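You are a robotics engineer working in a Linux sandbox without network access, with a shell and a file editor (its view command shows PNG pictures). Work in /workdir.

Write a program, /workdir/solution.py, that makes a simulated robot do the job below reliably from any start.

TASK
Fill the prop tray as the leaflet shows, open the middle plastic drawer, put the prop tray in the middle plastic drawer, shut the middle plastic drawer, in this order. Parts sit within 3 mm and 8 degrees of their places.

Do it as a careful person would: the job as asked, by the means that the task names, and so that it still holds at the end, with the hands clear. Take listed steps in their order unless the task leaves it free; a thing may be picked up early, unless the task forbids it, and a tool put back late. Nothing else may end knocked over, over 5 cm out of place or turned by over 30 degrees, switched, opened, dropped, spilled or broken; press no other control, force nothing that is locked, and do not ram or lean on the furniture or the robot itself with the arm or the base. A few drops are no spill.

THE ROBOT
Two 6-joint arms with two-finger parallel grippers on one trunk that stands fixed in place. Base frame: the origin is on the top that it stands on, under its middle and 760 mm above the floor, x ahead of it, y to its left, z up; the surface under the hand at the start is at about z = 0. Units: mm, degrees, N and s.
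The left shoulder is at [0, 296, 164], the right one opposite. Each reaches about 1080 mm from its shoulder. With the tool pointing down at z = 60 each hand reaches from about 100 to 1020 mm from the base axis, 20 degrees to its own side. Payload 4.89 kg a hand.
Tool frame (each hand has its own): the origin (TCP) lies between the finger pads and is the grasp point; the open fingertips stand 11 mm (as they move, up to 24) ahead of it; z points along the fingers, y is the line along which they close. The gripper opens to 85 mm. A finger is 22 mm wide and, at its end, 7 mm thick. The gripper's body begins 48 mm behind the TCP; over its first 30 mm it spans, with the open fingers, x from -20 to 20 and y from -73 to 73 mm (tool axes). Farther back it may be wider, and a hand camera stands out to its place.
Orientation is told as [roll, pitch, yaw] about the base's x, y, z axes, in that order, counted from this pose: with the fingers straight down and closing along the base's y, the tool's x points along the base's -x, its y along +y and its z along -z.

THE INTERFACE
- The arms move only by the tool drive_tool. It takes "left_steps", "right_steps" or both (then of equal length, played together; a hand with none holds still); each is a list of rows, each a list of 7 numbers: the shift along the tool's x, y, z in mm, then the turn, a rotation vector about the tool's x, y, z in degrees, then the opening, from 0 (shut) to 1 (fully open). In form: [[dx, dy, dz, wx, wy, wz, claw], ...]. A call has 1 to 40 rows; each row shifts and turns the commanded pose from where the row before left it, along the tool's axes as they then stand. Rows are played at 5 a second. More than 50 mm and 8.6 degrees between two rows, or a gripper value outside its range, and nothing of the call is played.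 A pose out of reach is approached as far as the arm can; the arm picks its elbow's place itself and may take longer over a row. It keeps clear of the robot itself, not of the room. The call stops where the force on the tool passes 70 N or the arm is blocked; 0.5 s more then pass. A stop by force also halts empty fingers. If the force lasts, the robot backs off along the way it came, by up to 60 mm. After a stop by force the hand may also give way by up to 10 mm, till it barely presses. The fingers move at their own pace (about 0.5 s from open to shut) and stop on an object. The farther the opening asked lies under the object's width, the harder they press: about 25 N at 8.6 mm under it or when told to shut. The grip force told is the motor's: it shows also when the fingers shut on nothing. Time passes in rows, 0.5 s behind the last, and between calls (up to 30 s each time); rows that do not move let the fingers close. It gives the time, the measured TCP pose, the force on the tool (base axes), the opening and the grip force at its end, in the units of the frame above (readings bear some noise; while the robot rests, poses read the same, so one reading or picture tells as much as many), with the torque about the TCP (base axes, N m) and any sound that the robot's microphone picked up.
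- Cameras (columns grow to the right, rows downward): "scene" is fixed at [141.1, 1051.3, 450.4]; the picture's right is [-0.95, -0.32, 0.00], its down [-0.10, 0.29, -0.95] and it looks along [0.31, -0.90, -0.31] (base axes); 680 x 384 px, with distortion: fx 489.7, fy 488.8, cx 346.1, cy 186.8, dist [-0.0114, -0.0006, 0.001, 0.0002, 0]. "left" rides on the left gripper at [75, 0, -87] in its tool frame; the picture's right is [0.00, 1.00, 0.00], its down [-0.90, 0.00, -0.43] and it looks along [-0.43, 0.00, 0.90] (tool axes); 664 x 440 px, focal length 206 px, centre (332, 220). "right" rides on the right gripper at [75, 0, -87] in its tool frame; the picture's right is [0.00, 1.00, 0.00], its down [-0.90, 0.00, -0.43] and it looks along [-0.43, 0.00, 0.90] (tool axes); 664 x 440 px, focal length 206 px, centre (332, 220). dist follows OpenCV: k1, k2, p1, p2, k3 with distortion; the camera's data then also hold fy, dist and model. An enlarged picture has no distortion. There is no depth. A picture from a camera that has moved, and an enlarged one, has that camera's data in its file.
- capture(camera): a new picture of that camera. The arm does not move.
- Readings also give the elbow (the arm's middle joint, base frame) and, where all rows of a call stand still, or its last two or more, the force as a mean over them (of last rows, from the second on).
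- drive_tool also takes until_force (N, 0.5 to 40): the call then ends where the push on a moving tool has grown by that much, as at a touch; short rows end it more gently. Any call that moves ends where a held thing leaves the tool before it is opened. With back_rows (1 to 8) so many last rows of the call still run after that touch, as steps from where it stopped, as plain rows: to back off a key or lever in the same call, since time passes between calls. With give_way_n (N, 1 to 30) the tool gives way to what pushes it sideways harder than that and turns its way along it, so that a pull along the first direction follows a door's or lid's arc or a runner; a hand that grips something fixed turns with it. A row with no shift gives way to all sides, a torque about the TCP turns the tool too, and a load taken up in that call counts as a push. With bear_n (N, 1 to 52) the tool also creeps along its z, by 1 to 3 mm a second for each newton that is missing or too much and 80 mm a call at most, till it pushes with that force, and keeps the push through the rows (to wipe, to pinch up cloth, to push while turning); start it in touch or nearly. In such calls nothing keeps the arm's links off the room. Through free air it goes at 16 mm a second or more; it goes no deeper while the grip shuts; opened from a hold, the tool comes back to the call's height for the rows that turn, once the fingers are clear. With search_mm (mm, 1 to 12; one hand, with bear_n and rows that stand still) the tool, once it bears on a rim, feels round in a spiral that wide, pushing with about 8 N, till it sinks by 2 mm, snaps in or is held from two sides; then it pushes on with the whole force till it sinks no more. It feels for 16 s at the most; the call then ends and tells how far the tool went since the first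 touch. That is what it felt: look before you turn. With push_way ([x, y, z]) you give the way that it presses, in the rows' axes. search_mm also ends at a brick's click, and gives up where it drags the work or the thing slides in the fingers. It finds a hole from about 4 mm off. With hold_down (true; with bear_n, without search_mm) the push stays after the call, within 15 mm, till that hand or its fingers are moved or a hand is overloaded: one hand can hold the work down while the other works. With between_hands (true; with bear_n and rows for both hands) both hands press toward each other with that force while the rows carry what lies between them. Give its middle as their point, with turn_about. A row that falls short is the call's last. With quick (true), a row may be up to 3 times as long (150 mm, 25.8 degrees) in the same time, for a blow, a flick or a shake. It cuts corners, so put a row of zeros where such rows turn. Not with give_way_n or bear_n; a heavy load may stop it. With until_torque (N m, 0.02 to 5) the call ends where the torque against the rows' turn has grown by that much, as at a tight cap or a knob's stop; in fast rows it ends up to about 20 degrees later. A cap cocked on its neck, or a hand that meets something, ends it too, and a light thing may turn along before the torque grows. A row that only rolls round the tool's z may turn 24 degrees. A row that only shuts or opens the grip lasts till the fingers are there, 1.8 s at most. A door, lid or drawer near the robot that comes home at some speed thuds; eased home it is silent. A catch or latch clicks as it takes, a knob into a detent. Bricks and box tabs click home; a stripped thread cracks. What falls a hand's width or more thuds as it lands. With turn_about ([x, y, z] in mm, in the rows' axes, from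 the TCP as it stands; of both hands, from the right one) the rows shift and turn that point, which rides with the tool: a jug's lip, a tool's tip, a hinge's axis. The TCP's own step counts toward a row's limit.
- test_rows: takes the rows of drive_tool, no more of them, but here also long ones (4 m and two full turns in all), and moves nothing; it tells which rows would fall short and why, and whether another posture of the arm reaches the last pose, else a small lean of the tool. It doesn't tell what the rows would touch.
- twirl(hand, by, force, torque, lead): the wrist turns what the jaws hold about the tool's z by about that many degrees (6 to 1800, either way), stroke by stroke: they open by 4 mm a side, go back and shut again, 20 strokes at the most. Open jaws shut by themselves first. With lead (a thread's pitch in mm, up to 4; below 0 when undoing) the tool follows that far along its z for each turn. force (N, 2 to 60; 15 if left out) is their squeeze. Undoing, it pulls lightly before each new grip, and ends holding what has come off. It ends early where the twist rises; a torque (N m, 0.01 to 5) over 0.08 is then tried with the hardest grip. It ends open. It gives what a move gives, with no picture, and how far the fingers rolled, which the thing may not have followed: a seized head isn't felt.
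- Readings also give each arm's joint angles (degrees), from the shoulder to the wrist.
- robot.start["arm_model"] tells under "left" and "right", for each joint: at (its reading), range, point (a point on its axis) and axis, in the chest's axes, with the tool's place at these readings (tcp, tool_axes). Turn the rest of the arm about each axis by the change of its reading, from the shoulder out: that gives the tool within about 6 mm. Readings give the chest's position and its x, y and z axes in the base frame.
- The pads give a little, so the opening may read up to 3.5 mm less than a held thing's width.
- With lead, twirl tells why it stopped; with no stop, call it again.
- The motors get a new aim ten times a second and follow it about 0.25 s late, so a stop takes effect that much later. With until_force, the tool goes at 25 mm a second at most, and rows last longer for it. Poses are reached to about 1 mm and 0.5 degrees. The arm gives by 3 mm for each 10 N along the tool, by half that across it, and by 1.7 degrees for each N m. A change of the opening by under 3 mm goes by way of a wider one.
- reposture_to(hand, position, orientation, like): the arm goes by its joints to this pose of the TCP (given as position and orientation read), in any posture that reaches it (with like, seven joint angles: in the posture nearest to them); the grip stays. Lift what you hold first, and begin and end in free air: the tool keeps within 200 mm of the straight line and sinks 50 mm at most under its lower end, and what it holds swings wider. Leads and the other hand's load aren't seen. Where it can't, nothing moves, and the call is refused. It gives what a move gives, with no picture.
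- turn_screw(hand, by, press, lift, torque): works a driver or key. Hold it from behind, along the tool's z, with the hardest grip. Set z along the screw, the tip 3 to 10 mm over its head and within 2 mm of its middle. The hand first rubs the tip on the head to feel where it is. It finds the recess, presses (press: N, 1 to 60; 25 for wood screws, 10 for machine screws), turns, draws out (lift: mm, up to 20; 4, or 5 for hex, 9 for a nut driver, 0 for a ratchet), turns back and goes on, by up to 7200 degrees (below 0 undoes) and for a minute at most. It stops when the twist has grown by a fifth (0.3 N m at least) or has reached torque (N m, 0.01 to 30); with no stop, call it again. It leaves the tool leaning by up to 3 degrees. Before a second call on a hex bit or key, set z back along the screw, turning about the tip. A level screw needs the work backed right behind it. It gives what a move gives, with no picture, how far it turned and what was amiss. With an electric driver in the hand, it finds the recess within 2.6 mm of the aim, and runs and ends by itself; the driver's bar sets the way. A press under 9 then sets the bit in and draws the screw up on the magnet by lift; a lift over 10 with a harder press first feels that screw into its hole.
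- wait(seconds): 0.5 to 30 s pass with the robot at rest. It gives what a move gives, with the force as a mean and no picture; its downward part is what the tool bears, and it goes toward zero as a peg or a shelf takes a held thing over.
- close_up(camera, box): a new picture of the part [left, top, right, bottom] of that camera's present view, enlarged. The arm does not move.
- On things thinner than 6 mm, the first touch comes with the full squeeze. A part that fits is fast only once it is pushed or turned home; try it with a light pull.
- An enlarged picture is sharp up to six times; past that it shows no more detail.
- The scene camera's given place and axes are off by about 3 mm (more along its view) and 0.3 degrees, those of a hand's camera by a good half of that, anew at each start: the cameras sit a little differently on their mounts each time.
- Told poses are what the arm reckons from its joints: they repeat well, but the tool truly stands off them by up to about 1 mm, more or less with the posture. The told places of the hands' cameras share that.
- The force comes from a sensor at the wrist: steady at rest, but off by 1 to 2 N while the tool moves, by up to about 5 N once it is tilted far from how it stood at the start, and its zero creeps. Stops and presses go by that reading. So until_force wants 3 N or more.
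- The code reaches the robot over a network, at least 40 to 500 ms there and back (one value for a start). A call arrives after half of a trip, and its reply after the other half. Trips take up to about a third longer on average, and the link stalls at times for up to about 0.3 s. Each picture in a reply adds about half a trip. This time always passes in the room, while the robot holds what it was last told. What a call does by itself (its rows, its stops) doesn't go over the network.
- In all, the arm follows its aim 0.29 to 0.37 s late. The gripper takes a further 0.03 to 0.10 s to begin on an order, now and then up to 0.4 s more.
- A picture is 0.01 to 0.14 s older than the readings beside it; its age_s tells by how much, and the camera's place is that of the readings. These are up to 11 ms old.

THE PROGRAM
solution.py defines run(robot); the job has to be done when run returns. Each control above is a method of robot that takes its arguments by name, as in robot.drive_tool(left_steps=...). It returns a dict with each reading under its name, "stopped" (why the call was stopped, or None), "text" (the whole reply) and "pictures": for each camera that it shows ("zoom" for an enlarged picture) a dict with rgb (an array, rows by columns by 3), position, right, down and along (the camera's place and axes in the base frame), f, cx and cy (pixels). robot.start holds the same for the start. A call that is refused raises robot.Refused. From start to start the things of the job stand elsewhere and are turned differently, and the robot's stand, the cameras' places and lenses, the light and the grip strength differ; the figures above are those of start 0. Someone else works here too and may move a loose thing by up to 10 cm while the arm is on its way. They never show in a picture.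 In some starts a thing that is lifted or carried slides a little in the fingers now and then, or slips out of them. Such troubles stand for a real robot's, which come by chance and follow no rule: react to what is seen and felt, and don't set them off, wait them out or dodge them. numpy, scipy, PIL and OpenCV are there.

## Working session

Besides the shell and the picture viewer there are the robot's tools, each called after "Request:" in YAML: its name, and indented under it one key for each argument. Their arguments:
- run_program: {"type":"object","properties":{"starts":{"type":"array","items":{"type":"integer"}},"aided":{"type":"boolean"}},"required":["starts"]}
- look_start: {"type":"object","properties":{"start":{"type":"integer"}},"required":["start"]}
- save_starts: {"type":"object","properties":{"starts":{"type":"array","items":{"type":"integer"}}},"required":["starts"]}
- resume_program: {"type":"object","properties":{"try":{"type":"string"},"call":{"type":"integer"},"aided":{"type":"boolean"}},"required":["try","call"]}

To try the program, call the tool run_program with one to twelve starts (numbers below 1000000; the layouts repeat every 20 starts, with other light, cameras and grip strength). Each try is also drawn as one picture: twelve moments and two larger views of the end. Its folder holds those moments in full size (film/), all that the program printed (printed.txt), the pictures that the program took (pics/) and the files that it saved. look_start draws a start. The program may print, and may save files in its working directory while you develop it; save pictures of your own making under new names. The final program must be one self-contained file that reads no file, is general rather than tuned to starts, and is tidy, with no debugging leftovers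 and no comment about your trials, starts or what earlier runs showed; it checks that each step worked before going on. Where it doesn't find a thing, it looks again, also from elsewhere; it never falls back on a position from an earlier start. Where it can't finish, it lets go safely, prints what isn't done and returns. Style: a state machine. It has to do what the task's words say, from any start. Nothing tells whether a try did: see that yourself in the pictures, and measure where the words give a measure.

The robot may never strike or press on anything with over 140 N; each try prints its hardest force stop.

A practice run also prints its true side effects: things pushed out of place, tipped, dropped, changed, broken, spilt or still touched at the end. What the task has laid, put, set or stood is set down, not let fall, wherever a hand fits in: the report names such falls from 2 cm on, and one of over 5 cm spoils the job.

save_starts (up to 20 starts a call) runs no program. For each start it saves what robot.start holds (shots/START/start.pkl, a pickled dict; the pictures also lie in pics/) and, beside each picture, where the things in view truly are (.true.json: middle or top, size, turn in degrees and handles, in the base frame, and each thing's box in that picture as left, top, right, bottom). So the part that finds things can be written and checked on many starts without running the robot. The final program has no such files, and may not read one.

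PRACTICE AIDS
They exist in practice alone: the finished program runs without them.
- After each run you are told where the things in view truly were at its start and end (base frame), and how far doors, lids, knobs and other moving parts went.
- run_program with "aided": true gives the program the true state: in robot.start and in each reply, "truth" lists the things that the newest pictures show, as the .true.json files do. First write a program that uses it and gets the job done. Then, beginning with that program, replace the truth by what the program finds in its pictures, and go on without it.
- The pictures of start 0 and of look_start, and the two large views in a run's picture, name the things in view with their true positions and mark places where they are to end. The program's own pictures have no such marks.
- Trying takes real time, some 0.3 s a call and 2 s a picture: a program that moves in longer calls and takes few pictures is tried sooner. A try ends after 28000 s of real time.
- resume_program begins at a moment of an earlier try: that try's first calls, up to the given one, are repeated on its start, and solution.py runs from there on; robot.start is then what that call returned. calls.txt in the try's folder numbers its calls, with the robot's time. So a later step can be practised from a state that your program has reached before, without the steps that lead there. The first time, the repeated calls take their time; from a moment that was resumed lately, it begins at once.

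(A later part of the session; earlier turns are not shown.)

```bash
cd /workdir && cp -r src dev/src_035 && ./build.sh dev && wc -l solution.py src/*.py && cat build.sh
```

```text
1940 solution.py
  1940 solution.py
    87 src/00_head.py
   114 src/10_shapes.py
   221 src/20_vision.py
   198 src/25_find.py
   199 src/30_arm.py
   109 src/40_rig.py
    87 src/45_scene.py
   882 src/50_job.py
  3837 total
#!/bin/sh
# ./build.sh dev [experiment.py] | ./build.sh final
cd /workdir
if [ "$1" = final ]; then cat src/*.py | grep -v '^ *print("   ' > solution.py; else cat src/*.py dev/wrap.py $2 > solution.py; fi
python3 -c "exec(open('solution.py').read())" && wc -l solution.py
```

Request:
run_program:
  starts: [40,41,42,43,44,45,46]
  aided: true

```text
start 40: the program ran to its end; ended at 704 s after 304 calls; force stops 0; side effects: none; picture: runs/036_start40/film.png
truly, at the start (base frame, mm): prop tray middle [292.0, 22.0, 28.0], turned 170.0 degrees; long divider middle [484.0, 82.0, 22.0], turned -101.0 degrees; long divider middle [528.0, 73.0, 22.0], turned -101.0 degrees; short divider middle [573.0, 64.0, 22.0], turned -101.0 degrees; toy carrot middle [343.0, -284.0, 20.0], turned -3.0 degrees; toy eggplant middle [344.0, -191.0, 16.0], turned 114.0 degrees; toy pepper middle [609.0, -140.0, 22.0], turned -140.0 degrees; toy lemon middle [269.0, -372.0, 25.0], turned -7.0 degrees; flat wooden bar middle [591.0, -305.0, 8.0], turned -85.0 degrees; coffee pod middle [404.0, -492.0, 22.0], turned 163.0 degrees; toy carrot middle [283.0, 416.0, 20.0], turned -27.0 degrees; toy eggplant middle [247.0, 270.0, 16.0], turned 145.0 degrees; toy lemon middle [358.0, 247.0, 25.0], turned 162.0 degrees; coffee pod middle [423.0, 375.0, 22.0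], turned -47.0 degrees; middle plastic drawer middle [730.0, -578.0, 136.0], slid to 0.0 (shut 0.0, open 210.0); middle plastic drawer inside top [709.0, -535.0, 122.0], turned -154.0 degrees
truly, at the end (base frame, mm): prop tray middle [708.0, -533.0, 150.0], turned -154.0 degrees; long divider middle [732.0, -489.0, 136.0], turned 26.0 degrees; long divider middle [757.0, -540.0, 136.0], turned 26.0 degrees; short divider middle [638.0, -535.0, 136.0], turned 26.0 degrees; toy carrot middle [719.0, -462.0, 146.0], turned -155.0 degrees; toy eggplant middle [745.0, -514.0, 142.0], turned -154.0 degrees; toy pepper middle [771.0, -566.0, 149.0], turned -154.0 degrees; toy lemon middle [269.0, -372.0, 25.0], turned -7.0 degrees; flat wooden bar middle [651.0, -560.0, 134.0], turned 25.0 degrees; coffee pod middle [404.0, -492.0, 22.0], turned 163.0 degrees; toy carrot middle [283.0, 416.0, 20.0], turned -27.0 degrees; toy eggplant middle [247.0, 270.0, 16.0], turned 145.0 degrees; toy lemon middle [626.0, -509.0, 152.0], turned -154.0 degrees; coffee pod middle [676.0, -613.0, 149.0], turned -129.0 degrees; middle plastic drawer middle [730.0, -578.0, 136.0], slid to -0.0 (shut 0.0, open 210.0); middle plastic drawer inside top [709.0, -535.0, 122.0], turned -154.0 degrees
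truly, parts that move: middle plastic drawer slides from 0 (shut) to 210 (open) mm: 0 at the start, 0 to 202.9 on the way, -0 at the end
ADJUST: carrot [-0.2 -2.4  0.6]
PLACE: stopped in row 11 (right hand): the held thing left the tool; the commanded pose is now the measured one
ADJUST: lemon [3.1 0.1 5.2]
The job is done.

start 41: the program ran to its end; ended at 568 s after 257 calls; force stops 0; side effects: none; picture: runs/036_start41/film.png
truly, at the start (base frame, mm): prop tray middle [268.0, -95.0, 28.0], turned -82.0 degrees; long divider middle [429.0, -43.0, 22.0], turned -89.0 degrees; long divider middle [474.0, -43.0, 22.0], turned -89.0 degrees; short divider middle [519.0, -42.0, 22.0], turned -89.0 degrees; toy carrot middle [269.0, -419.0, 20.0], turned -13.0 degrees; toy eggplant middle [317.0, -262.0, 16.0], turned 171.0 degrees; toy pepper middle [569.0, -396.0, 22.0], turned -123.0 degrees; toy lemon middle [253.0, -513.0, 25.0], turned 116.0 degrees; flat wooden bar middle [545.0, -282.0, 8.0], turned -92.0 degrees; coffee pod middle [473.0, -625.0, 22.0], turned 22.0 degrees; toy carrot middle [400.0, 117.0, 20.0], turned -159.0 degrees; toy eggplant middle [397.0, 241.0, 16.0], turned -52.0 degrees; toy lemon middle [293.0, 241.0, 25.0], turned 95.0 degrees; coffee pod middle [283.0, 83.0, 22.0], turned -30.0 degrees; middle plastic drawer middle [732.0, -601.0, 136.0], slid to 0.0 (shut 0.0, open 210.0); middle plastic drawer inside top [694.0, -573.0, 122.0], turned -126.0 degrees
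truly, at the end (base frame, mm): prop tray middle [693.0, -571.0, 150.0], turned -126.0 degrees; long divider middle [694.0, -521.0, 136.0], turned -126.0 degrees; long divider middle [740.0, -555.0, 136.0], turned -126.0 degrees; short divider middle [632.0, -606.0, 136.0], turned -127.0 degrees; toy carrot middle [269.0, -419.0, 20.0], turned -13.0 degrees; toy eggplant middle [717.0, -538.0, 142.0], turned -125.0 degrees; toy pepper middle [764.0, -572.0, 149.0], turned -126.0 degrees; toy lemon middle [253.0, -513.0, 25.0], turned 116.0 degrees; flat wooden bar middle [655.0, -623.0, 134.0], turned -127.0 degrees; coffee pod middle [473.0, -625.0, 22.0], turned 22.0 degrees; toy carrot middle [671.0, -504.0, 146.0], turned -127.0 degrees; toy eggplant middle [397.0, 241.0, 16.0], turned -52.0 degrees; toy lemon middle [608.0, -587.0, 152.0], turned 55.0 degrees; coffee pod middle [701.0, -656.0, 149.0], turned -68.0 degrees; middle plastic drawer middle [732.0, -601.0, 136.0], slid to 0.2 (shut 0.0, open 210.0); marker cap middle [403.0, -413.0, 10.0], turned -124.0 degrees
truly, parts that move: middle plastic drawer slides from 0 (shut) to 210 (open) mm: 0 at the start, 0 to 204.1 on the way, 0.2 at the end
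The job is done.

start 42: the program ran to its end; ended at 689 s after 289 calls; force stops 0; side effects: none; picture: runs/036_start42/film.png
truly, at the start (base frame, mm): prop tray middle [187.0, 19.0, 28.0], turned -80.0 degrees; long divider middle [368.0, 54.0, 22.0], turned -75.0 degrees; long divider middle [412.0, 65.0, 22.0], turned -75.0 degrees; short divider middle [455.0, 77.0, 22.0], turned -75.0 degrees; toy carrot middle [256.0, -271.0, 20.0], turned -48.0 degrees; toy eggplant middle [210.0, -177.0, 16.0], turned -4.0 degrees; toy pepper middle [532.0, -287.0, 22.0], turned -82.0 degrees; toy lemon middle [346.0, -481.0, 25.0], turned -105.0 degrees; flat wooden bar middle [563.0, 71.0, 8.0], turned -108.0 degrees; coffee pod middle [252.0, -418.0, 22.0], turned 70.0 degrees; toy carrot middle [294.0, 235.0, 20.0], turned -105.0 degrees; toy eggplant middle [160.0, 238.0, 16.0], turned -45.0 degrees; toy lemon middle [240.0, 417.0, 25.0], turned 20.0 degrees; coffee pod middle [405.0, 297.0, 22.0], turned -125.0 degrees; middle plastic drawer middle [674.0, -430.0, 136.0], slid to 0.0 (shut 0.0, open 210.0); top plastic drawer middle [674.0, -430.0, 216.0], slid to 0.0 (shut 0.0, open 210.0)
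truly, at the end (base frame, mm): prop tray middle [636.0, -397.0, 150.0], turned -131.0 degrees; long divider middle [641.0, -347.0, 136.0], turned -131.0 degrees; long divider middle [685.0, -385.0, 136.0], turned -131.0 degrees; short divider middle [572.0, -426.0, 136.0], turned -131.0 degrees; toy carrot middle [256.0, -271.0, 20.0], turned -48.0 degrees; toy pepper middle [706.0, -406.0, 149.0], turned -133.0 degrees; toy lemon middle [549.0, -407.0, 152.0], turned 48.0 degrees; flat wooden bar middle [594.0, -445.0, 134.0], turned -132.0 degrees; coffee pod middle [252.0, -418.0, 22.0], turned 70.0 degrees; toy carrot middle [620.0, -330.0, 146.0], turned -131.0 degrees; toy eggplant middle [160.0, 238.0, 16.0], turned -45.0 degrees; toy lemon middle [240.0, 417.0, 25.0], turned 20.0 degrees; coffee pod middle [637.0, -483.0, 149.0], turned -105.0 degrees; middle plastic drawer middle [674.0, -430.0, 136.0], slid to 0.1 (shut 0.0, open 210.0); top plastic drawer middle [674.0, -430.0, 216.0], slid to 0.1 (shut 0.0, open 210.0); small plastic cabinet middle [676.0, -432.0, 158.0], turned -131.0 degrees
truly, parts that move: middle plastic drawer slides from 0 (shut) to 210 (open) mm: 0 at the start, 0 to 203.3 on the way, 0.1 at the end; top plastic drawer slides from 0 (shut) to 210 (open) mm: 0 at the start, 0 to 0.1 on the way, 0.1 at the end
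ADJUST: eggplant [-1.7  2.4  0.5]
The job is done.

start 43: the program ran to its end; ended at 636 s after 307 calls; force stops 0; side effects: none; picture: runs/036_start43/film.png
truly, at the start (base frame, mm): prop tray middle [290.0, -40.0, 28.0], turned -172.0 degrees; long divider middle [476.0, 4.0, 22.0], turned -92.0 degrees; long divider middle [521.0, 3.0, 22.0], turned -92.0 degrees; short divider middle [566.0, 1.0, 22.0], turned -92.0 degrees; toy carrot middle [287.0, -344.0, 20.0], turned -53.0 degrees; toy eggplant middle [254.0, -237.0, 16.0], turned -161.0 degrees; toy pepper middle [346.0, -478.0, 22.0], turned 112.0 degrees; toy lemon middle [485.0, -510.0, 25.0], turned 107.0 degrees; flat wooden bar middle [390.0, -192.0, 8.0], turned 115.0 degrees; coffee pod middle [609.0, -223.0, 22.0], turned 42.0 degrees; toy carrot middle [443.0, 194.0, 20.0], turned 25.0 degrees; toy eggplant middle [312.0, 186.0, 16.0], turned -134.0 degrees; toy lemon middle [385.0, 394.0, 25.0], turned -149.0 degrees; coffee pod middle [436.0, 283.0, 22.0], turned 87.0 degrees; middle plastic drawer middle [765.0, -529.0, 136.0], slid to 0.0 (shut 0.0, open 210.0); middle plastic drawer inside top [725.0, -504.0, 122.0], turned -123.0 degrees
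truly, at the end (base frame, mm): prop tray middle [724.0, -502.0, 150.0], turned -123.0 degrees; long divider middle [721.0, -452.0, 136.0], turned -123.0 degrees; long divider middle [769.0, -483.0, 136.0], turned -123.0 degrees; short divider middle [665.0, -540.0, 136.0], turned -123.0 degrees; toy carrot middle [287.0, -344.0, 20.0], turned -53.0 degrees; toy eggplant middle [254.0, -237.0, 16.0], turned -161.0 degrees; toy pepper middle [795.0, -498.0, 149.0], turned -122.0 degrees; toy lemon middle [485.0, -510.0, 25.0], turned 107.0 degrees; flat wooden bar middle [688.0, -556.0, 134.0], turned -123.0 degrees; coffee pod middle [609.0, -223.0, 22.0], turned 42.0 degrees; toy carrot middle [694.0, -435.0, 146.0], turned -123.0 degrees; toy eggplant middle [745.0, -467.0, 142.0], turned -121.0 degrees; toy lemon middle [642.0, -526.0, 152.0], turned -122.0 degrees; coffee pod middle [738.0, -587.0, 149.0], turned 104.0 degrees; middle plastic drawer middle [765.0, -529.0, 136.0], slid to -0.0 (shut 0.0, open 210.0); middle plastic drawer inside top [725.0, -504.0, 122.0], turned -123.0 degrees
truly, parts that move: middle plastic drawer slides from 0 (shut) to 210 (open) mm: 0 at the start, 0 to 210 on the way, -0 at the end
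ADJUST: carrot [-1.9  0.7  0.3]
ADJUST: lemon [-0.2 -3.7  0.1]
ADJUST: stopped in row 8 (right hand): the force on the tool changed by as much as was asked; the commanded pose now lies on the row's line, as far along as the tool got
ADJUST: eggplant [ 0.3 -3.7 -1. ]
ADJUST: carrot [ 0.  -3.  -1.8]
ADJUST: stopped in row 8 (right hand): the force on the tool changed by as much as was asked; the commanded pose now lies on the row's line, as far along as the tool got
ADJUST: carrot [ 0. -3. -2.]
ADJUST: stopped in row 6 (right hand): the force on the tool changed by as much as was asked; the commanded pose now lies on the row's line, as far along as the tool got
Not done: the carrot is not in its place

start 44: the program ran to its end; ended at 1146 s after 628 calls; force stops 0; side effects: prop tray was dropped, not set down; prop tray was let fall 5 cm into its place; picture: runs/036_start44/film.png
truly, at the start (base frame, mm): prop tray middle [251.0, -42.0, 28.0], turned 49.0 degrees; long divider middle [490.0, 76.0, 22.0], turned -89.0 degrees; long divider middle [535.0, 77.0, 22.0], turned -89.0 degrees; short divider middle [580.0, 77.0, 22.0], turned -89.0 degrees; toy carrot middle [342.0, -403.0, 20.0], turned 13.0 degrees; toy eggplant middle [354.0, -282.0, 16.0], turned -104.0 degrees; toy pepper middle [681.0, -215.0, 22.0], turned -8.0 degrees; toy lemon middle [464.0, -501.0, 25.0], turned 91.0 degrees; flat wooden bar middle [709.0, -39.0, 8.0], turned 177.0 degrees; coffee pod middle [520.0, -402.0, 22.0], turned 60.0 degrees; toy carrot middle [265.0, 459.0, 20.0], turned -73.0 degrees; toy eggplant middle [402.0, 378.0, 16.0], turned 54.0 degrees; toy lemon middle [390.0, 194.0, 25.0], turned -87.0 degrees; coffee pod middle [533.0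, 248.0, 22.0], turned -126.0 degrees; middle plastic drawer middle [804.0, -499.0, 136.0], slid to 0.0 (shut 0.0, open 210.0); middle plastic drawer inside top [765.0, -472.0, 122.0], turned -124.0 degrees
truly, at the end (base frame, mm): prop tray middle [263.0, -26.0, 28.0], turned 49.0 degrees; long divider middle [257.0, -76.0, 14.0], turned -132.0 degrees; long divider middle [215.0, -37.0, 14.0], turned -132.0 degrees; short divider middle [327.0, 6.0, 16.0], turned -101.0 degrees; toy carrot middle [280.0, -96.0, 24.0], turned 50.0 degrees; toy eggplant middle [236.0, -56.0, 20.0], turned 49.0 degrees; toy pepper middle [193.0, -18.0, 26.0], turned 48.0 degrees; toy lemon middle [464.0, -501.0, 25.0], turned 91.0 degrees; flat wooden bar middle [305.0, 21.0, 12.0], turned 49.0 degrees; coffee pod middle [520.0, -402.0, 22.0], turned 60.0 degrees; toy carrot middle [265.0, 459.0, 20.0], turned -73.0 degrees; toy eggplant middle [402.0, 378.0, 16.0], turned 54.0 degrees; toy lemon middle [350.0, -19.0, 29.0], turned -160.0 degrees; coffee pod middle [269.0, 74.0, 31.0], turned -74.0 degrees; middle plastic drawer middle [636.0, -384.0, 136.0], slid to 203.7 (shut 0.0, open 210.0); middle plastic drawer inside top [596.0, -356.0, 122.0], turned -124.0 degrees
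truly, parts that move: middle plastic drawer slides from 0 (shut) to 210 (open) mm: 0 at the start, 0 to 203.8 on the way, 203.7 at the end
ADJUST: carrot [-1.9 -0.5  0.2]
PLACE: stopped in row 7 (right hand): the held thing left the tool; the commanded pose is now the measured one
ADJUST: wooden bar [ 2.1 -0.6 -0.4]
STOW: stopped in row 20 (right hand): the held thing left the tool; the commanded pose is now the measured one
ADJUST: eggplant [-6.3  1.8  1.7]
ADJUST: pepper [-5.1  0.2  0.9]
ADJUST: carrot [-3.5 -3.  -2.5]
ADJUST: wooden bar [5.3 1.7 0.8]
PICK: no coffee pod is in sight and in reach
PICK: the coffee pod is not where it was
PICK: no coffee pod is in sight and in reach
PICK: the coffee pod is not where it was
PICK: no coffee pod is in sight and in reach
PICK: the coffee pod is not where it was
PICK: no coffee pod is in sight and in reach
PICK: the coffee pod is not where it was
PICK: no coffee pod is in sight and in reach
Not done: the coffee pod is not in its place; the lemon is not in its place; the tray is not in the drawer; the drawer is not shut

start 45: the program ran to its end; ended at 635 s after 272 calls; force stops 0; side effects: none; picture: runs/036_start45/film.png
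truly, at the start (base frame, mm): prop tray middle [277.0, -7.0, 28.0], turned -132.0 degrees; long divider middle [458.0, 51.0, 22.0], turned -86.0 degrees; long divider middle [503.0, 54.0, 22.0], turned -86.0 degrees; short divider middle [548.0, 57.0, 22.0], turned -86.0 degrees; toy carrot middle [320.0, -376.0, 20.0], turned -4.0 degrees; toy eggplant middle [253.0, -190.0, 16.0], turned -16.0 degrees; toy pepper middle [584.0, -316.0, 22.0], turned -93.0 degrees; toy lemon middle [444.0, -429.0, 25.0], turned -179.0 degrees; flat wooden bar middle [581.0, -182.0, 8.0], turned -86.0 degrees; coffee pod middle [372.0, -261.0, 22.0], turned 126.0 degrees; toy carrot middle [361.0, 299.0, 20.0], turned 104.0 degrees; toy eggplant middle [468.0, 225.0, 16.0], turned 57.0 degrees; toy lemon middle [400.0, 493.0, 25.0], turned -75.0 degrees; middle plastic drawer middle [748.0, -438.0, 136.0], slid to 0.0 (shut 0.0, open 210.0); top plastic drawer middle [748.0, -438.0, 216.0], slid to 0.0 (shut 0.0, open 210.0); divider holder middle [503.0, 54.0, 11.0], turned -86.0 degrees
truly, at the end (base frame, mm): prop tray middle [710.0, -408.0, 150.0], turned -129.0 degrees; long divider middle [714.0, -358.0, 136.0], turned -129.0 degrees; long divider middle [758.0, -394.0, 136.0], turned -129.0 degrees; short divider middle [647.0, -439.0, 136.0], turned -130.0 degrees; toy carrot middle [320.0, -376.0, 20.0], turned -4.0 degrees; toy eggplant middle [736.0, -377.0, 142.0], turned -130.0 degrees; toy pepper middle [781.0, -413.0, 149.0], turned -129.0 degrees; toy lemon middle [624.0, -421.0, 152.0], turned -128.0 degrees; flat wooden bar middle [670.0, -457.0, 134.0], turned -129.0 degrees; coffee pod middle [713.0, -493.0, 149.0], turned 49.0 degrees; toy carrot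 middle [691.0, -339.0, 146.0], turned -129.0 degrees; toy eggplant middle [468.0, 225.0, 16.0], turned 57.0 degrees; toy lemon middle [400.0, 493.0, 25.0], turned -75.0 degrees; coffee pod middle [247.0, 382.0, 22.0], turned -36.0 degrees; middle plastic drawer middle [748.0, -439.0, 136.0], slid to -0.0 (shut 0.0, open 210.0); middle plastic drawer inside top [711.0, -408.0, 122.0], turned -129.0 degrees
truly, parts that move: middle plastic drawer slides from 0 (shut) to 210 (open) mm: 0 at the start, 0 to 203.4 on the way, -0 at the end; top plastic drawer slides from 0 (shut) to 210 (open) mm: 0 at the start, 0 to 0.1 on the way, 0.1 at the end
The job is done.

start 46: the program ran to its end; ended at 576 s after 261 calls; force stops 0; side effects: none; picture: runs/036_start46/film.png
truly, at the start (base frame, mm): prop tray middle [251.0, 74.0, 28.0], turned -57.0 degrees; long divider middle [454.0, 66.0, 22.0], turned -75.0 degrees; long divider middle [498.0, 77.0, 22.0], turned -75.0 degrees; short divider middle [541.0, 89.0, 22.0], turned -75.0 degrees; toy carrot middle [248.0, -282.0, 20.0], turned 98.0 degrees; toy eggplant middle [353.0, -167.0, 16.0], turned -57.0 degrees; toy pepper middle [579.0, -305.0, 22.0], turned -106.0 degrees; toy lemon middle [375.0, -400.0, 25.0], turned 46.0 degrees; flat wooden bar middle [643.0, -147.0, 8.0], turned -76.0 degrees; coffee pod middle [575.0, -134.0, 22.0], turned -2.0 degrees; toy carrot middle [241.0, 316.0, 20.0], turned -75.0 degrees; toy eggplant middle [448.0, 324.0, 16.0], turned -94.0 degrees; toy lemon middle [329.0, 294.0, 25.0], turned -102.0 degrees; coffee pod middle [303.0, 447.0, 22.0], turned 101.0 degrees; middle plastic drawer middle [807.0, -458.0, 136.0], slid to 0.0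 (shut 0.0, open 210.0); marker cap middle [454.0, -313.0, 10.0], turned -124.0 degrees
truly, at the end (base frame, mm): prop tray middle [787.0, -412.0, 150.0], turned -157.0 degrees; long divider middle [813.0, -370.0, 136.0], turned -157.0 degrees; long divider middle [836.0, -422.0, 136.0], turned -156.0 degrees; short divider middle [717.0, -411.0, 136.0], turned -157.0 degrees; toy carrot middle [802.0, -343.0, 146.0], turned -156.0 degrees; toy eggplant middle [353.0, -167.0, 16.0], turned -57.0 degrees; toy pepper middle [848.0, -448.0, 149.0], turned -156.0 degrees; toy lemon middle [375.0, -400.0, 25.0], turned 46.0 degrees; flat wooden bar middle [728.0, -437.0, 134.0], turned -157.0 degrees; coffee pod middle [751.0, -491.0, 149.0], turned -39.0 degrees; toy carrot middle [241.0, 316.0, 20.0], turned -75.0 degrees; toy eggplant middle [825.0, -396.0, 142.0], turned -156.0 degrees; toy lemon middle [706.0, -386.0, 152.0], turned 23.0 degrees; coffee pod middle [303.0, 447.0, 22.0], turned 101.0 degrees; middle plastic drawer middle [807.0, -458.0, 136.0], slid to -0.0 (shut 0.0, open 210.0); middle plastic drawer inside top [788.0, -414.0, 122.0], turned -157.0 degrees
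truly, parts that move: middle plastic drawer slides from 0 (shut) to 210 (open) mm: 0 at the start, 0 to 202.3 on the way, -0 at the end
The job is done.
```

```bash
cd /workdir && sed -n 1,470p src/50_job.py
```

```text
# ---------------------------------------------------------------- the job

CELL_WIDTH = 54.6                 # between two dividers
TRAVEL = 205.0                    # how far the drawer is pulled out
PULL_POINT = shift(-2, 0, 185.7)  # in the cabinet's frame, with the drawer shut
PUSH_POINT = shift(-5, 0, 179)    # likewise
TRAY_STOWED = shift(120, 0, 122)  # likewise
TRAY_TAB = shift(23, 0, 30)       # where the fingertips end when they hold the tray

REST = {"left": flat(380, 430, 0, 400) @ DOWN, "right": flat(400, -380, 0, 400) @ DOWN}
LOOKOUTS = (((340, 240, 0), (560, 215, 0)),  # rounds of x, y to the hand's own side, and twist
            ((420, 130, -45), (620, 300, 40)),
            ((400, 420, 45), (660, 110, -70)))
PATIENCE = 60  # states that may pass without progress


class State(Enum):
    SURVEY = auto()
    INSPECT = auto()
    PICK = auto()
    PLACE = auto()
    ADJUST = auto()
    OPEN = auto()
    STOW = auto()
    SHUT = auto()
    RECOVER = auto()
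    SEARCH = auto()
    DRAW_OUT = auto()
    SLIDE_CLEAR = auto()
    HAND_OVER = auto()
    SET_ASIDE = auto()
    WITHDRAW = auto()
    END = auto()


@dataclass
class Grasp:
    hand: str
    kind: Kind
    thing: np.ndarray     # the thing's pose before it is taken
    tool: np.ndarray      # the tool's pose in the thing's frame
    width: float          # the thing's width between the fingers
    gap: float            # their opening on the way in
    direct: bool = False  # whether the thing can go to its place in this grasp

    @property
    def load(self):
        """The thing as balls in the tool's frame."""
        radius = max(self.kind.size[1:]) / 2
        reach = max(self.kind.size[0] / 2 - radius + 5, 0)
        return moved(inverse(self.tool), balls(box(np.linspace(-reach, reach, 5), (0,), (0,)), radius))


def bounds(kind, pose, margin):
    return apply(pose, block(*(np.array(kind.size) + 2 * margin)))


def nearest_turn(kind, pose, like):
    """Of the poses in which a thing looks the same, the one that is turned most like another."""
    return pose @ turn(z=round(yaw_of(inverse(pose) @ like) / kind.period) * kind.period)


def width_across(kind, spin):
    return kind.size[0] if spin % 180 == 90 else kind.width


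def tool_on(kind, spin, slide=0.0, pitch=0.0, roll=0.0, higher=0.0):
    """A tool's pose in the frame of the thing that it holds."""
    return (shift(kind.grip_x + slide, 0, higher) @ turn(z=spin) @ turn(x=roll) @ turn(y=pitch) @ DOWN
            @ shift(z=-kind.grip_z - tip_reach(width_across(kind, spin))))


def tips_on(kind, tool):
    """The tool at the height at which its shut fingertips lie on top of the thing."""
    return at_height(tool, kind.size[2] / 2 + tip_reach(0))


def holds_on(kind):
    """The ways to hold a thing, the plainest first: pitch, roll, spin, slide along it and extra height."""
    if kind in STRIPS:
        end = kind.size[0] / 2 - 11
        slides = (20, -20, end, -end) if kind is TOPPLED[SHORT] else (0, end / 2, -end / 2, end, -end)
        return itertools.product((0,), (0,), (0, 180), slides, (0,))
    return itertools.product((0, -20, 20, -35, 35, -50, 50), (0,) if kind in (BAR, POD) else (0, -15, 15, -30, 30),
                             range(0, 360, {POD: 30, BAR: 90}.get(kind, 180)),
                             (0, -16, 16) if kind is BAR else (0,), (0,) if kind is BAR else (0, 6))


def backed_off(pose, height=100.0):
    """The pose on the tool's own axis from which it comes in."""
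    return pose @ shift(z=min((height - pose[2, 3]) / min(pose[2, 2], -0.3), 0))


def sloped(slope):
    """The tool pointing along x and so far below level, with its camera on top."""
    return turn(y=slope - 90) @ DOWN @ turn(z=180)


def finger_skin(gap):
    """Points on the outside of the fingers and their links, in the tool's frame."""
    half, tip = gap / 2, tip_reach(gap)
    side = np.vstack([box((-12, 0, 12), (half + 3, half + 9), (tip,)), box((-11, 11), (half + 15,), (tip - 9, tip - 26)),
                      box((-14, 0, 14), (half + 22, half + 34), (tip - 41,)), box((-12, 12), (half + 40,), (tip - 54,))])
    return np.vstack([side, side * (1, -1, 1)])


class Job:
    """The state machine.  Each state is a method that returns the next state, or raises Trouble."""

    def __init__(self, robot):
        self.rig, self.scene = Rig(robot), Scene()
        self.hand = "right"  # the hand at work
        self.place = None    # the place that is being filled
        self.grasp = None    # how its part is held
        self.lost = {}       # kind: the spot near which a part has gone astray
        self.stray = None    # the form and pose of such a part, once it is found
        self.missed = []     # tool poses at which a grasp has failed
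        self.nudges = dict.fromkeys(LEAFLET, 0)
        self.visits = dict.fromkeys(State, 0)  # since the last progress
        self.stowed = self.shut = False

    def run(self, state=State.SURVEY):
        steps = {State.SURVEY: self.survey, State.INSPECT: self.inspect, State.PICK: self.pick,
                 State.PLACE: self.put_in_place, State.ADJUST: self.adjust, State.OPEN: self.open_drawer,
                 State.STOW: self.stow, State.SHUT: self.shut_drawer, State.RECOVER: self.recover,
                 State.SEARCH: self.search, State.DRAW_OUT: self.draw_out, State.SLIDE_CLEAR: self.slide_clear,
                 State.HAND_OVER: self.hand_over, State.SET_ASIDE: self.set_aside, State.WITHDRAW: self.withdraw}
        progress = 0
        while state is not State.END:
            if len(self.scene.filled) + self.stowed > progress:
                progress, self.visits = len(self.scene.filled) + self.stowed, dict.fromkeys(State, 0)
            if sum(self.visits.values()) > PATIENCE:
                state = State.WITHDRAW
            self.visits[state] += 1
            print("   state", state.name)
            try:
                state = steps[state]()
            except (Trouble, self.rig.robot.Refused) as trouble:
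                print(f"{state.name}: {trouble}")
                state = State.END if state is State.WITHDRAW else State.RECOVER
        self.report()

    def report(self):
        filled = self.scene.filled
        undone = [f"the {place.kind.name} is not in its place" for place in LEAFLET
                  if place not in filled or length(filled[place][:2, 3]) > 3 or abs(yaw_of(filled[place])) > 8]
        if not self.stowed:
            undone.append("the tray is not in the drawer")
        if self.scene.drawer_out and not self.shut:
            undone.append("the drawer is not shut")
        print("Not done: " + "; ".join(undone) if undone else "The job is done.")

    # ---- moving about

    def room(self, hand, gap=None, load=NO_LOAD, without=(), other_at=None):
        rig, other = self.rig, OTHER[hand]
        pose = rig.pose(other) if other_at is None else other_at
        posture = rig.arms[other].posture(pose)
        other_arm = np.vstack([moved(pose, hand_balls(rig.gap(other))), posture[0] if posture else NO_LOAD])
        solids = [solid for name, solid in self.scene.furniture().items() if name not in without]
        return Room(rig.arms[hand], other_arm, solids, rig.gap(hand) if gap is None else gap, load)

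    def free_room(self, hand, gap, **options):
        """The room that a hand has once the other one rests."""
        return self.room(hand, gap, other_at=REST[OTHER[hand]], **options)

    def can_bring(self, hand, goal, gap=FULL_GAP):
        return self.free_room(hand, gap).route(self.rig.pose(hand), goal) is not None

    def travel(self, hand, goal, load=NO_LOAD):
        floor = 340.0 if self.scene.cabinet is None or self.scene.leaflet is None else CLUTTER_TOP
        path = self.room(hand, load=load).route(self.rig.aim[hand], goal, floor)
        if path is None:
            raise Trouble(f"no way for the {hand} hand")
        self.expect_free(self.rig.follow(hand, path))

    def park(self, hand):
        if apart(self.rig.pose(hand), REST[hand]) > 10:
            self.travel(hand, REST[hand])

    def bring(self, hand, goal, gap=FULL_GAP):
        """Take an empty hand to a pose, with the other one out of its way."""
        self.park(OTHER[hand])
        self.hand = hand
        if self.rig.opening[hand] != gap:
            self.rig.grip(hand, gap)
        self.travel(hand, goal)

    def turn_wrist(self, hand, flipped):
        """Flip the wrist or flip it back, high over the table and with the tool pointing across the arm."""
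        side = SIDE[hand]
        ends = {False: flat(520, 100 * side, 0, 420) @ turn(x=-40 * side) @ DOWN,
                True: flat(580, 60 * side, -55 * side, 480) @ sloped(10)}
        if self.rig.arms[hand].flipped != flipped:
            self.bring(hand, ends[not flipped])
            self.rig.reposture(hand, ends[flipped], flipped)
        if self.rig.arms[hand].flipped != flipped:
            raise Trouble("the wrist has not turned over")

    def bring_camera(self, poses):
        """Bring either hand to the first of these poses that there is room for."""
        for pose, hand in itertools.product(poses, (self.hand, OTHER[self.hand])):
            if self.free_room(hand, FULL_GAP).allows([pose]) and self.can_bring(hand, pose):
                return self.bring(hand, pose)
        raise Trouble("no camera can be brought to look")

    def hover(self, points, twists):
        """Bring a camera over the first point that there is room for, with the TCP at that height."""
        self.bring_camera([shift(*point) @ turn(z=twist) @ shift(MOUNT[0, 3]) @ DOWN
                           for point in points for twist in twists])

    @staticmethod
    def expect_free(stopped):
        if stopped:
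            raise Trouble(stopped)

    def expect_held(self):
        if not self.rig.holds(self.hand):
            raise Trouble(f"the {self.grasp.kind.name} has slipped out")

    def feel_to(self, goal, step=5.0, force=5.0):
        """Move in a straight line where nothing should be in the way."""
        self.expect_free(self.rig.move(self.hand, goal, step, until_force=force))

    def come_down(self, pose, heights):
        """Go down to a pose in stages: each makes up for what the arm lagged behind in the one before."""
        for height in heights:
            self.feel_to(shift(z=height) @ pose)

    def touch_down(self, pose, force=4.0):
        """Lower the fingertips until they press on something.  Returns how far over the pose they meet it."""
        self.rig.move(self.hand, shift(z=2) @ pose, 5, until_force=6)
        self.rig.rest(self.hand, 8, bear_n=force)
        return (self.rig.pose(self.hand) - pose)[2, 3]

    def set_down(self, pose):
        """Lower what is held the last bit, until it rests; ease the grip, let go and draw back."""
        rig, hand = self.rig, self.hand
        if rig.move(hand, shift(z=0.3) @ pose, 1.2, until_force=3):
            rig.move(hand, shift(z=0.8) @ rig.aim[hand])
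        print("   set", (rig.pose(hand) - pose)[:3, 3])
        if rig.opening[hand] < rig.gap(hand) - 8:
            rig.grip(hand, rig.gap(hand) - 3.5)
        self.let_go(3.3)

    def let_go(self, wider):
        rig, hand = self.rig, self.hand
        rig.grip(hand, max(rig.gap(hand) + wider, 12))
        self.grasp = None
        self.expect_free(rig.move(hand, rig.aim[hand] @ shift(z=-50), 7))

    def drag(self, start, end):
        """Slide a flat thing along under the shut fingertips, where they cannot get round it."""
        rig, hand = self.rig, self.hand
        self.bring(hand, start @ shift(z=-60), 0)
        if self.touch_down(start) > 4:
            raise Trouble("something is in the way of the fingertips")
        rig.move(hand, at_height(end, rig.aim[hand][2, 3]), 1 + apart(start, end) / 25, bear_n=5)
        self.expect_free(rig.move(hand, shift(z=6) @ rig.aim[hand], 2))
        self.expect_free(rig.move(hand, rig.aim[hand] @ shift(z=-55)))

    # ---- looking round

    def survey(self):
        """Look over the whole table; where that has not helped, also from elsewhere."""
        scene, rounds, views = self.scene, self.visits[State.SURVEY], []
        for hand in sorted(HANDS, key=lambda hand: abs(self.rig.pose(hand)[1, 3])):
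            self.park(hand)
        for hand, (x, y, twist) in itertools.product(HANDS, LOOKOUTS[0] + LOOKOUTS[1 + rounds % 2] * (rounds > 1)):
            self.bring(hand, flat(x, SIDE[hand] * y, SIDE[hand] * twist, 400) @ DOWN)
            views.append(self.rig.look(hand))
        scene.views = views
        if scene.cabinet is None or scene.leaflet is None:
            scene.cabinet, scene.leaflet = find_cabinet(views), find_leaflet(views)
            if scene.cabinet is None or scene.leaflet is None:
                raise Trouble("the cabinet or the leaflet is not to be seen")
            scene.cabinet = find_cabinet([*views, self.look_down_front()])
        rack, tray = find_rack(views), find_tray(views, scene.tray if scene.filled else None)
        if rack is None or tray is None or scene.cabinet is None:
            raise Trouble("the rack, the tray or the cabinet is not to be seen")
        scene.rack, scene.tray = rack, tray
        wanted = {place.kind for place in LEAFLET if place not in scene.filled}
        screens = [*scene.screens(), apply(tray, box((-106, 106), (-88, 88), (0, 45)))]
        scene.stock = {kind: find_toys(views, kind, screens) for kind in wanted if kind not in DIVIDERS}
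        if wanted.intersection(DIVIDERS):
            self.hover([rack[:3, 3] + 300 * UP], (0, 45, -45))
            found = find_dividers(self.rig.look(self.hand, apply(rack, box((-75, 75), (-70, 70), (0, 35)))), rack)
            scene.stock.update({kind: [pose for other, pose in found if other is kind] for kind in DIVIDERS})
        return State.INSPECT

    def look_down_front(self):
        self.hover(apply(self.scene.cabinet, [(HANDLE[:, 0].min(), 0, 375)]),
                   yaw_of(self.scene.cabinet) + np.array([0, 30, -30, 60, -60, 180]))
        return self.rig.look(self.hand)

    def locate_cabinet(self):
        scene = self.scene
        drawer = apply(scene.cabinet, box((-scene.drawer_out, 20), (-122, 122), (184,)))
        fit = fit_outline([self.look_down_front()], CABINET_BODY, "white", scene.cabinet, reach=25,
                          hidden=[drawer] if scene.drawer_out > 15 else [])
        print("   cabinet", np.round([*(inverse(scene.cabinet) @ fit.pose)[:2, 3], yaw_of(inverse(scene.cabinet) @ fit.pose), fit.support], 2))
        if fit.support < 0.45:
            raise Trouble("the cabinet is not made out")
        scene.cabinet = fit.pose

    def over_tray(self, twist):
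        """The tool's pose from which its camera sees the whole rim."""
        return shift(*self.scene.tray[:3, 3]) @ turn(z=twist) @ shift(45, 0, 160) @ DOWN

    def tall_toys(self, tray):
        return [apply(tray @ place.pose, 1.1 * place.kind.points)
                for place in (*self.scene.filled, self.place) if place.kind.size[2] > 35]

    def locate_tray(self, hidden=()):
        """Look at the tray from over it, and follow it if it has been moved."""
        scene = self.scene
        for _ in range(3):
            view = self.rig.look(self.hand, apply(scene.tray, box((-115, 115), (-97, 97), (0, 30))))
            fit = fit_tray([view], scene.tray, [*hidden, *self.tall_toys(scene.tray), apply(scene.cabinet, TOP_HANDLE)])
            print("   tray", np.round([*(inverse(scene.tray) @ fit.pose)[:2, 3], yaw_of(inverse(scene.tray) @ fit.pose), fit.support, fit.seen], 2))
            if fit.support > 0.55:
                scene.tray = fit.pose
                return view
            found = None if self.stowed else find_tray([self.rig.look(self.hand)], scene.tray)
            if found is None:
                break
            scene.tray = found
            self.travel(self.hand, self.over_tray(lean_and_twist(self.rig.pose(self.hand))[1]))
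        raise Trouble("the tray is not where it was")

    def go_over_tray(self):
        twist = yaw_of(self.scene.cabinet) if self.stowed else lean_and_twist(self.rig.pose(self.hand))[1]
        for hand, extra in itertools.product((self.hand, OTHER[self.hand]), (0, 180, 90, -90)):
            if self.can_bring(hand, self.over_tray(twist + extra)):
                return self.bring(hand, self.over_tray(twist + extra))
        raise Trouble("no camera can be brought over the tray")

    def inspect(self):
        """See how the parts lie in the tray, and choose what to do next."""
        scene = self.scene
        if scene.filled:
            self.go_over_tray()
            view = self.locate_tray()
            for place in list(scene.filled):
                target = scene.tray @ place.pose
                if place.kind in DIVIDERS:
                    fit = fit_divider([view], place.kind, target, slack=(0.5, 3, 0, 0, 0, 2))
                else:
                    fit = fit_part([view], place.kind, target, reach=12,
                                   hidden=[apply(scene.tray, TAB_BODY), apply(scene.cabinet, TOP_HANDLE)])
                miss = inverse(target) @ fit.pose
                print("   sits", place.kind.name, np.round([*miss[:2, 3], yaw_of(miss), fit.support], 2))
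                if fit.support > 0.45 and (place.kind not in DIVIDERS or length(miss[:2, 3]) < 2):
                    scene.filled[place] = miss
                elif not self.stowed and (place.kind not in DIVIDERS or place is self.place):
                    del scene.filled[place]
                    self.lost[place.kind] = target[:3, 3]
        for self.place in LEAFLET:
            if self.place not in scene.filled:
                return State.SEARCH if self.place.kind in self.lost else State.PICK
            miss, nudges = scene.filled[self.place], self.nudges[self.place]
            allowed = 2.6 if scene.drawer_out or nudges > 2 else 1.8
            movable = self.place.kind not in DIVIDERS and nudges < 6 and not (
                self.stowed and (inverse(scene.cabinet) @ scene.tray @ self.place.pose)[0, 3] > -70)
            if movable and (length(miss[:2, 3]) > allowed or abs(yaw_of(miss)) > 2.5 * allowed):
                return State.ADJUST
        return State.SHUT if self.stowed else State.STOW if scene.drawer_out > TRAVEL - 10 else State.OPEN

    # ---- filling the tray

    def placings(self, room, tool):
        """The poses in the tray's frame in which a part that is held so can be put in its place."""
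        poses = [self.place.pose @ turn(z=extra) for extra in range(0, 360, max(self.place.kind.period, 30))]
        ends = [(pose, self.scene.tray @ pose @ tool) for pose in poses if abs((pose @ tool)[0, 0]) > 0.95]
        return [pose for pose, end in ends if room.allows([end, backed_off(end)], 0)]

    def way_to_tray(self, grasp, start):
        """The shortest route over the tray with a part, and its pose in the tray; None if there is none."""
        room = self.free_room(grasp.hand, grasp.width, load=grasp.load)
        for extra in (0, 30, -30):
            ways = [(room.route(start, self.over_tray(lean_and_twist(self.scene.tray @ pose @ grasp.tool)[1] + extra)),
                     pose) for pose in self.placings(room, grasp.tool)]
            if any(route for route, _ in ways):
                return min((way for way in ways if way[0]), key=lambda way: len(way[0]))
        return None

    def grasps(self, kind, thing):
        """Ways to take a thing, each with its cost."""
        room_for = functools.cache(self.free_room)
        fittings = [solid for solid in self.scene.fittings() if solid.distances(thing[None, :3, 3])[0] > 0]
        taken = apply(thing, 1.1 * kind.body)
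        for (pitch, roll, spin, slide, higher), play in itertools.product(holds_on(kind), (20, 10, 6)):
            tool, width = tool_on(kind, spin, slide, pitch, roll, higher), width_across(kind, spin)
            pose, gap = thing @ tool, width + play
            hands = [hand for hand in HANDS if room_for(hand, gap).allows([pose], 5, 0)
                     and room_for(hand, FULL_GAP).allows([backed_off(pose), backed_off(pose, 140)], 5)]
            if not hands or (aside := leeway(fittings, hand_balls(gap), [pose, pose @ shift(z=-10)])) < 0.5:
                continue
            again = sum(apart(pose, old) < 6 and askew(pose, old) < 12 for old in self.missed)
            cost = (25 * self.scene.crowding(apply(pose, finger_skin(gap)), taken) + 150 * again + 20 - play
                    + abs(pitch) + 2 * abs(roll) + abs(slide) + 5 * higher + 15 * max(0, 3 - aside))
            for hand in hands:
                room = room_for(hand, gap)
                direct = kind is self.place.kind and pitch == roll == slide == 0 and bool(self.placings(room, tool))
                yield (cost + 100 * (not direct) + 2 * max(0, 25 - room.clearance(pose)) + 8 * (hand != self.hand)
                       + abs(length(pose[:2, 3] - room.arm.base[:2]) - 480) / 20,
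                       Grasp(hand, kind, thing, tool, width, gap, direct))

    def choose_grasp(self, parts):
        """The best way to take any of these parts (form and pose), or None."""
        options = []
        for rank, (kind, thing) in enumerate(parts):
            spare = any(apart(thing, pose) < 30 for pose in self.scene.spares)
            for cost, grasp in self.grasps(kind, thing):
                if grasp.tool[2, 2] > -0.99 and any(option[0] < 100 for option in options):
                    break
                options.append((cost + 15 * rank + 1000 * spare, grasp))
        for cost, grasp in sorted(options, key=lambda option: option[0])[:40]:
            pose = grasp.thing @ grasp.tool
            if self.can_bring(grasp.hand, backed_off(pose)) and (
                    not grasp.direct or self.way_to_tray(grasp, backed_off(pose, 110))):
                print("   grasp", grasp.kind.name, grasp.hand, round(cost), grasp.direct, grasp.gap, np.round(grasp.thing[:3, 3]), np.round(grasp.tool[:3, 3]))
                return grasp
        return None

    def sight(self, kind, thing):
        """Where the thing under the hand is now, or None."""
        view, screens = self.rig.look(self.hand, bounds(kind, thing, 20)), self.scene.screens()
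        near = [] if self.stray or kind in STRIPS else [
            pose for pose in find_toys([view], kind, screens) if apart(pose, thing) < 60]
        if kind in DIVIDERS:
            fit = fit_divider([view], kind, thing, reach=6)
        else:
            fit = fit_part([view], kind, near[0] if near else thing, hidden=screens[:2])
        print("   sight", np.round([*(inverse(thing) @ fit.pose)[:2, 3], yaw_of(inverse(thing) @ fit.pose), fit.support], 2))
        return nearest_turn(kind, fit.pose, thing) if near or fit.support > 0.65 else None

    def pick(self):
        rig, scene = self.rig, self.scene
        if self.stray and scene.under_cabinet(apply(self.stray[1], self.stray[0].points)):
            return State.DRAW_OUT
        stock = scene.stock.setdefault(self.place.kind, [])
        grasp = self.choose_grasp([self.stray] if self.stray else [(self.place.kind, pose) for pose in stock])
        if grasp is None:
            if self.stray:
                return State.SLIDE_CLEAR
            self.lost[self.place.kind] = (stock[0] if stock else scene.cabinet)[:3, 3]
            raise Trouble(f"no {self.place.kind.name} is in sight and in reach")
        hand, kind = grasp.hand, grasp.kind
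        stock[:] = [pose for pose in stock if apart(pose, grasp.thing) > 10]
        if kind not in STRIPS:
            scene.spares += stock
        self.bring(hand, backed_off(grasp.thing @ grasp.tool))
        thing = self.sight(kind, grasp.thing)
        if thing is not None and max(apart(thing, grasp.thing), askew(thing, grasp.thing)) > 8:
            self.stray = kind, thing
            return State.PICK
        self.missed.append(grasp.thing @ grasp.tool)
        self.lost[self.place.kind], self.stray = grasp.thing[:3, 3], None
        if thing is None:
            raise Trouble(f"the {kind.name} is not where it was")
        pose = thing @ grasp.tool
        rig.opening[hand] = grasp.gap
        self.expect_free(rig.move(hand, backed_off(pose, 90), 3))
        if kind in TOPPLED.values():
            felt = self.touch_down(pose)
            if felt > 5:
                raise Trouble("something is in the way of the fingertips")
            thing = shift(z=felt + 0.3 + tip_reach(grasp.width) - tip_reach(grasp.gap)) @ thing
            rig.move(hand, thing @ grasp.tool)
```

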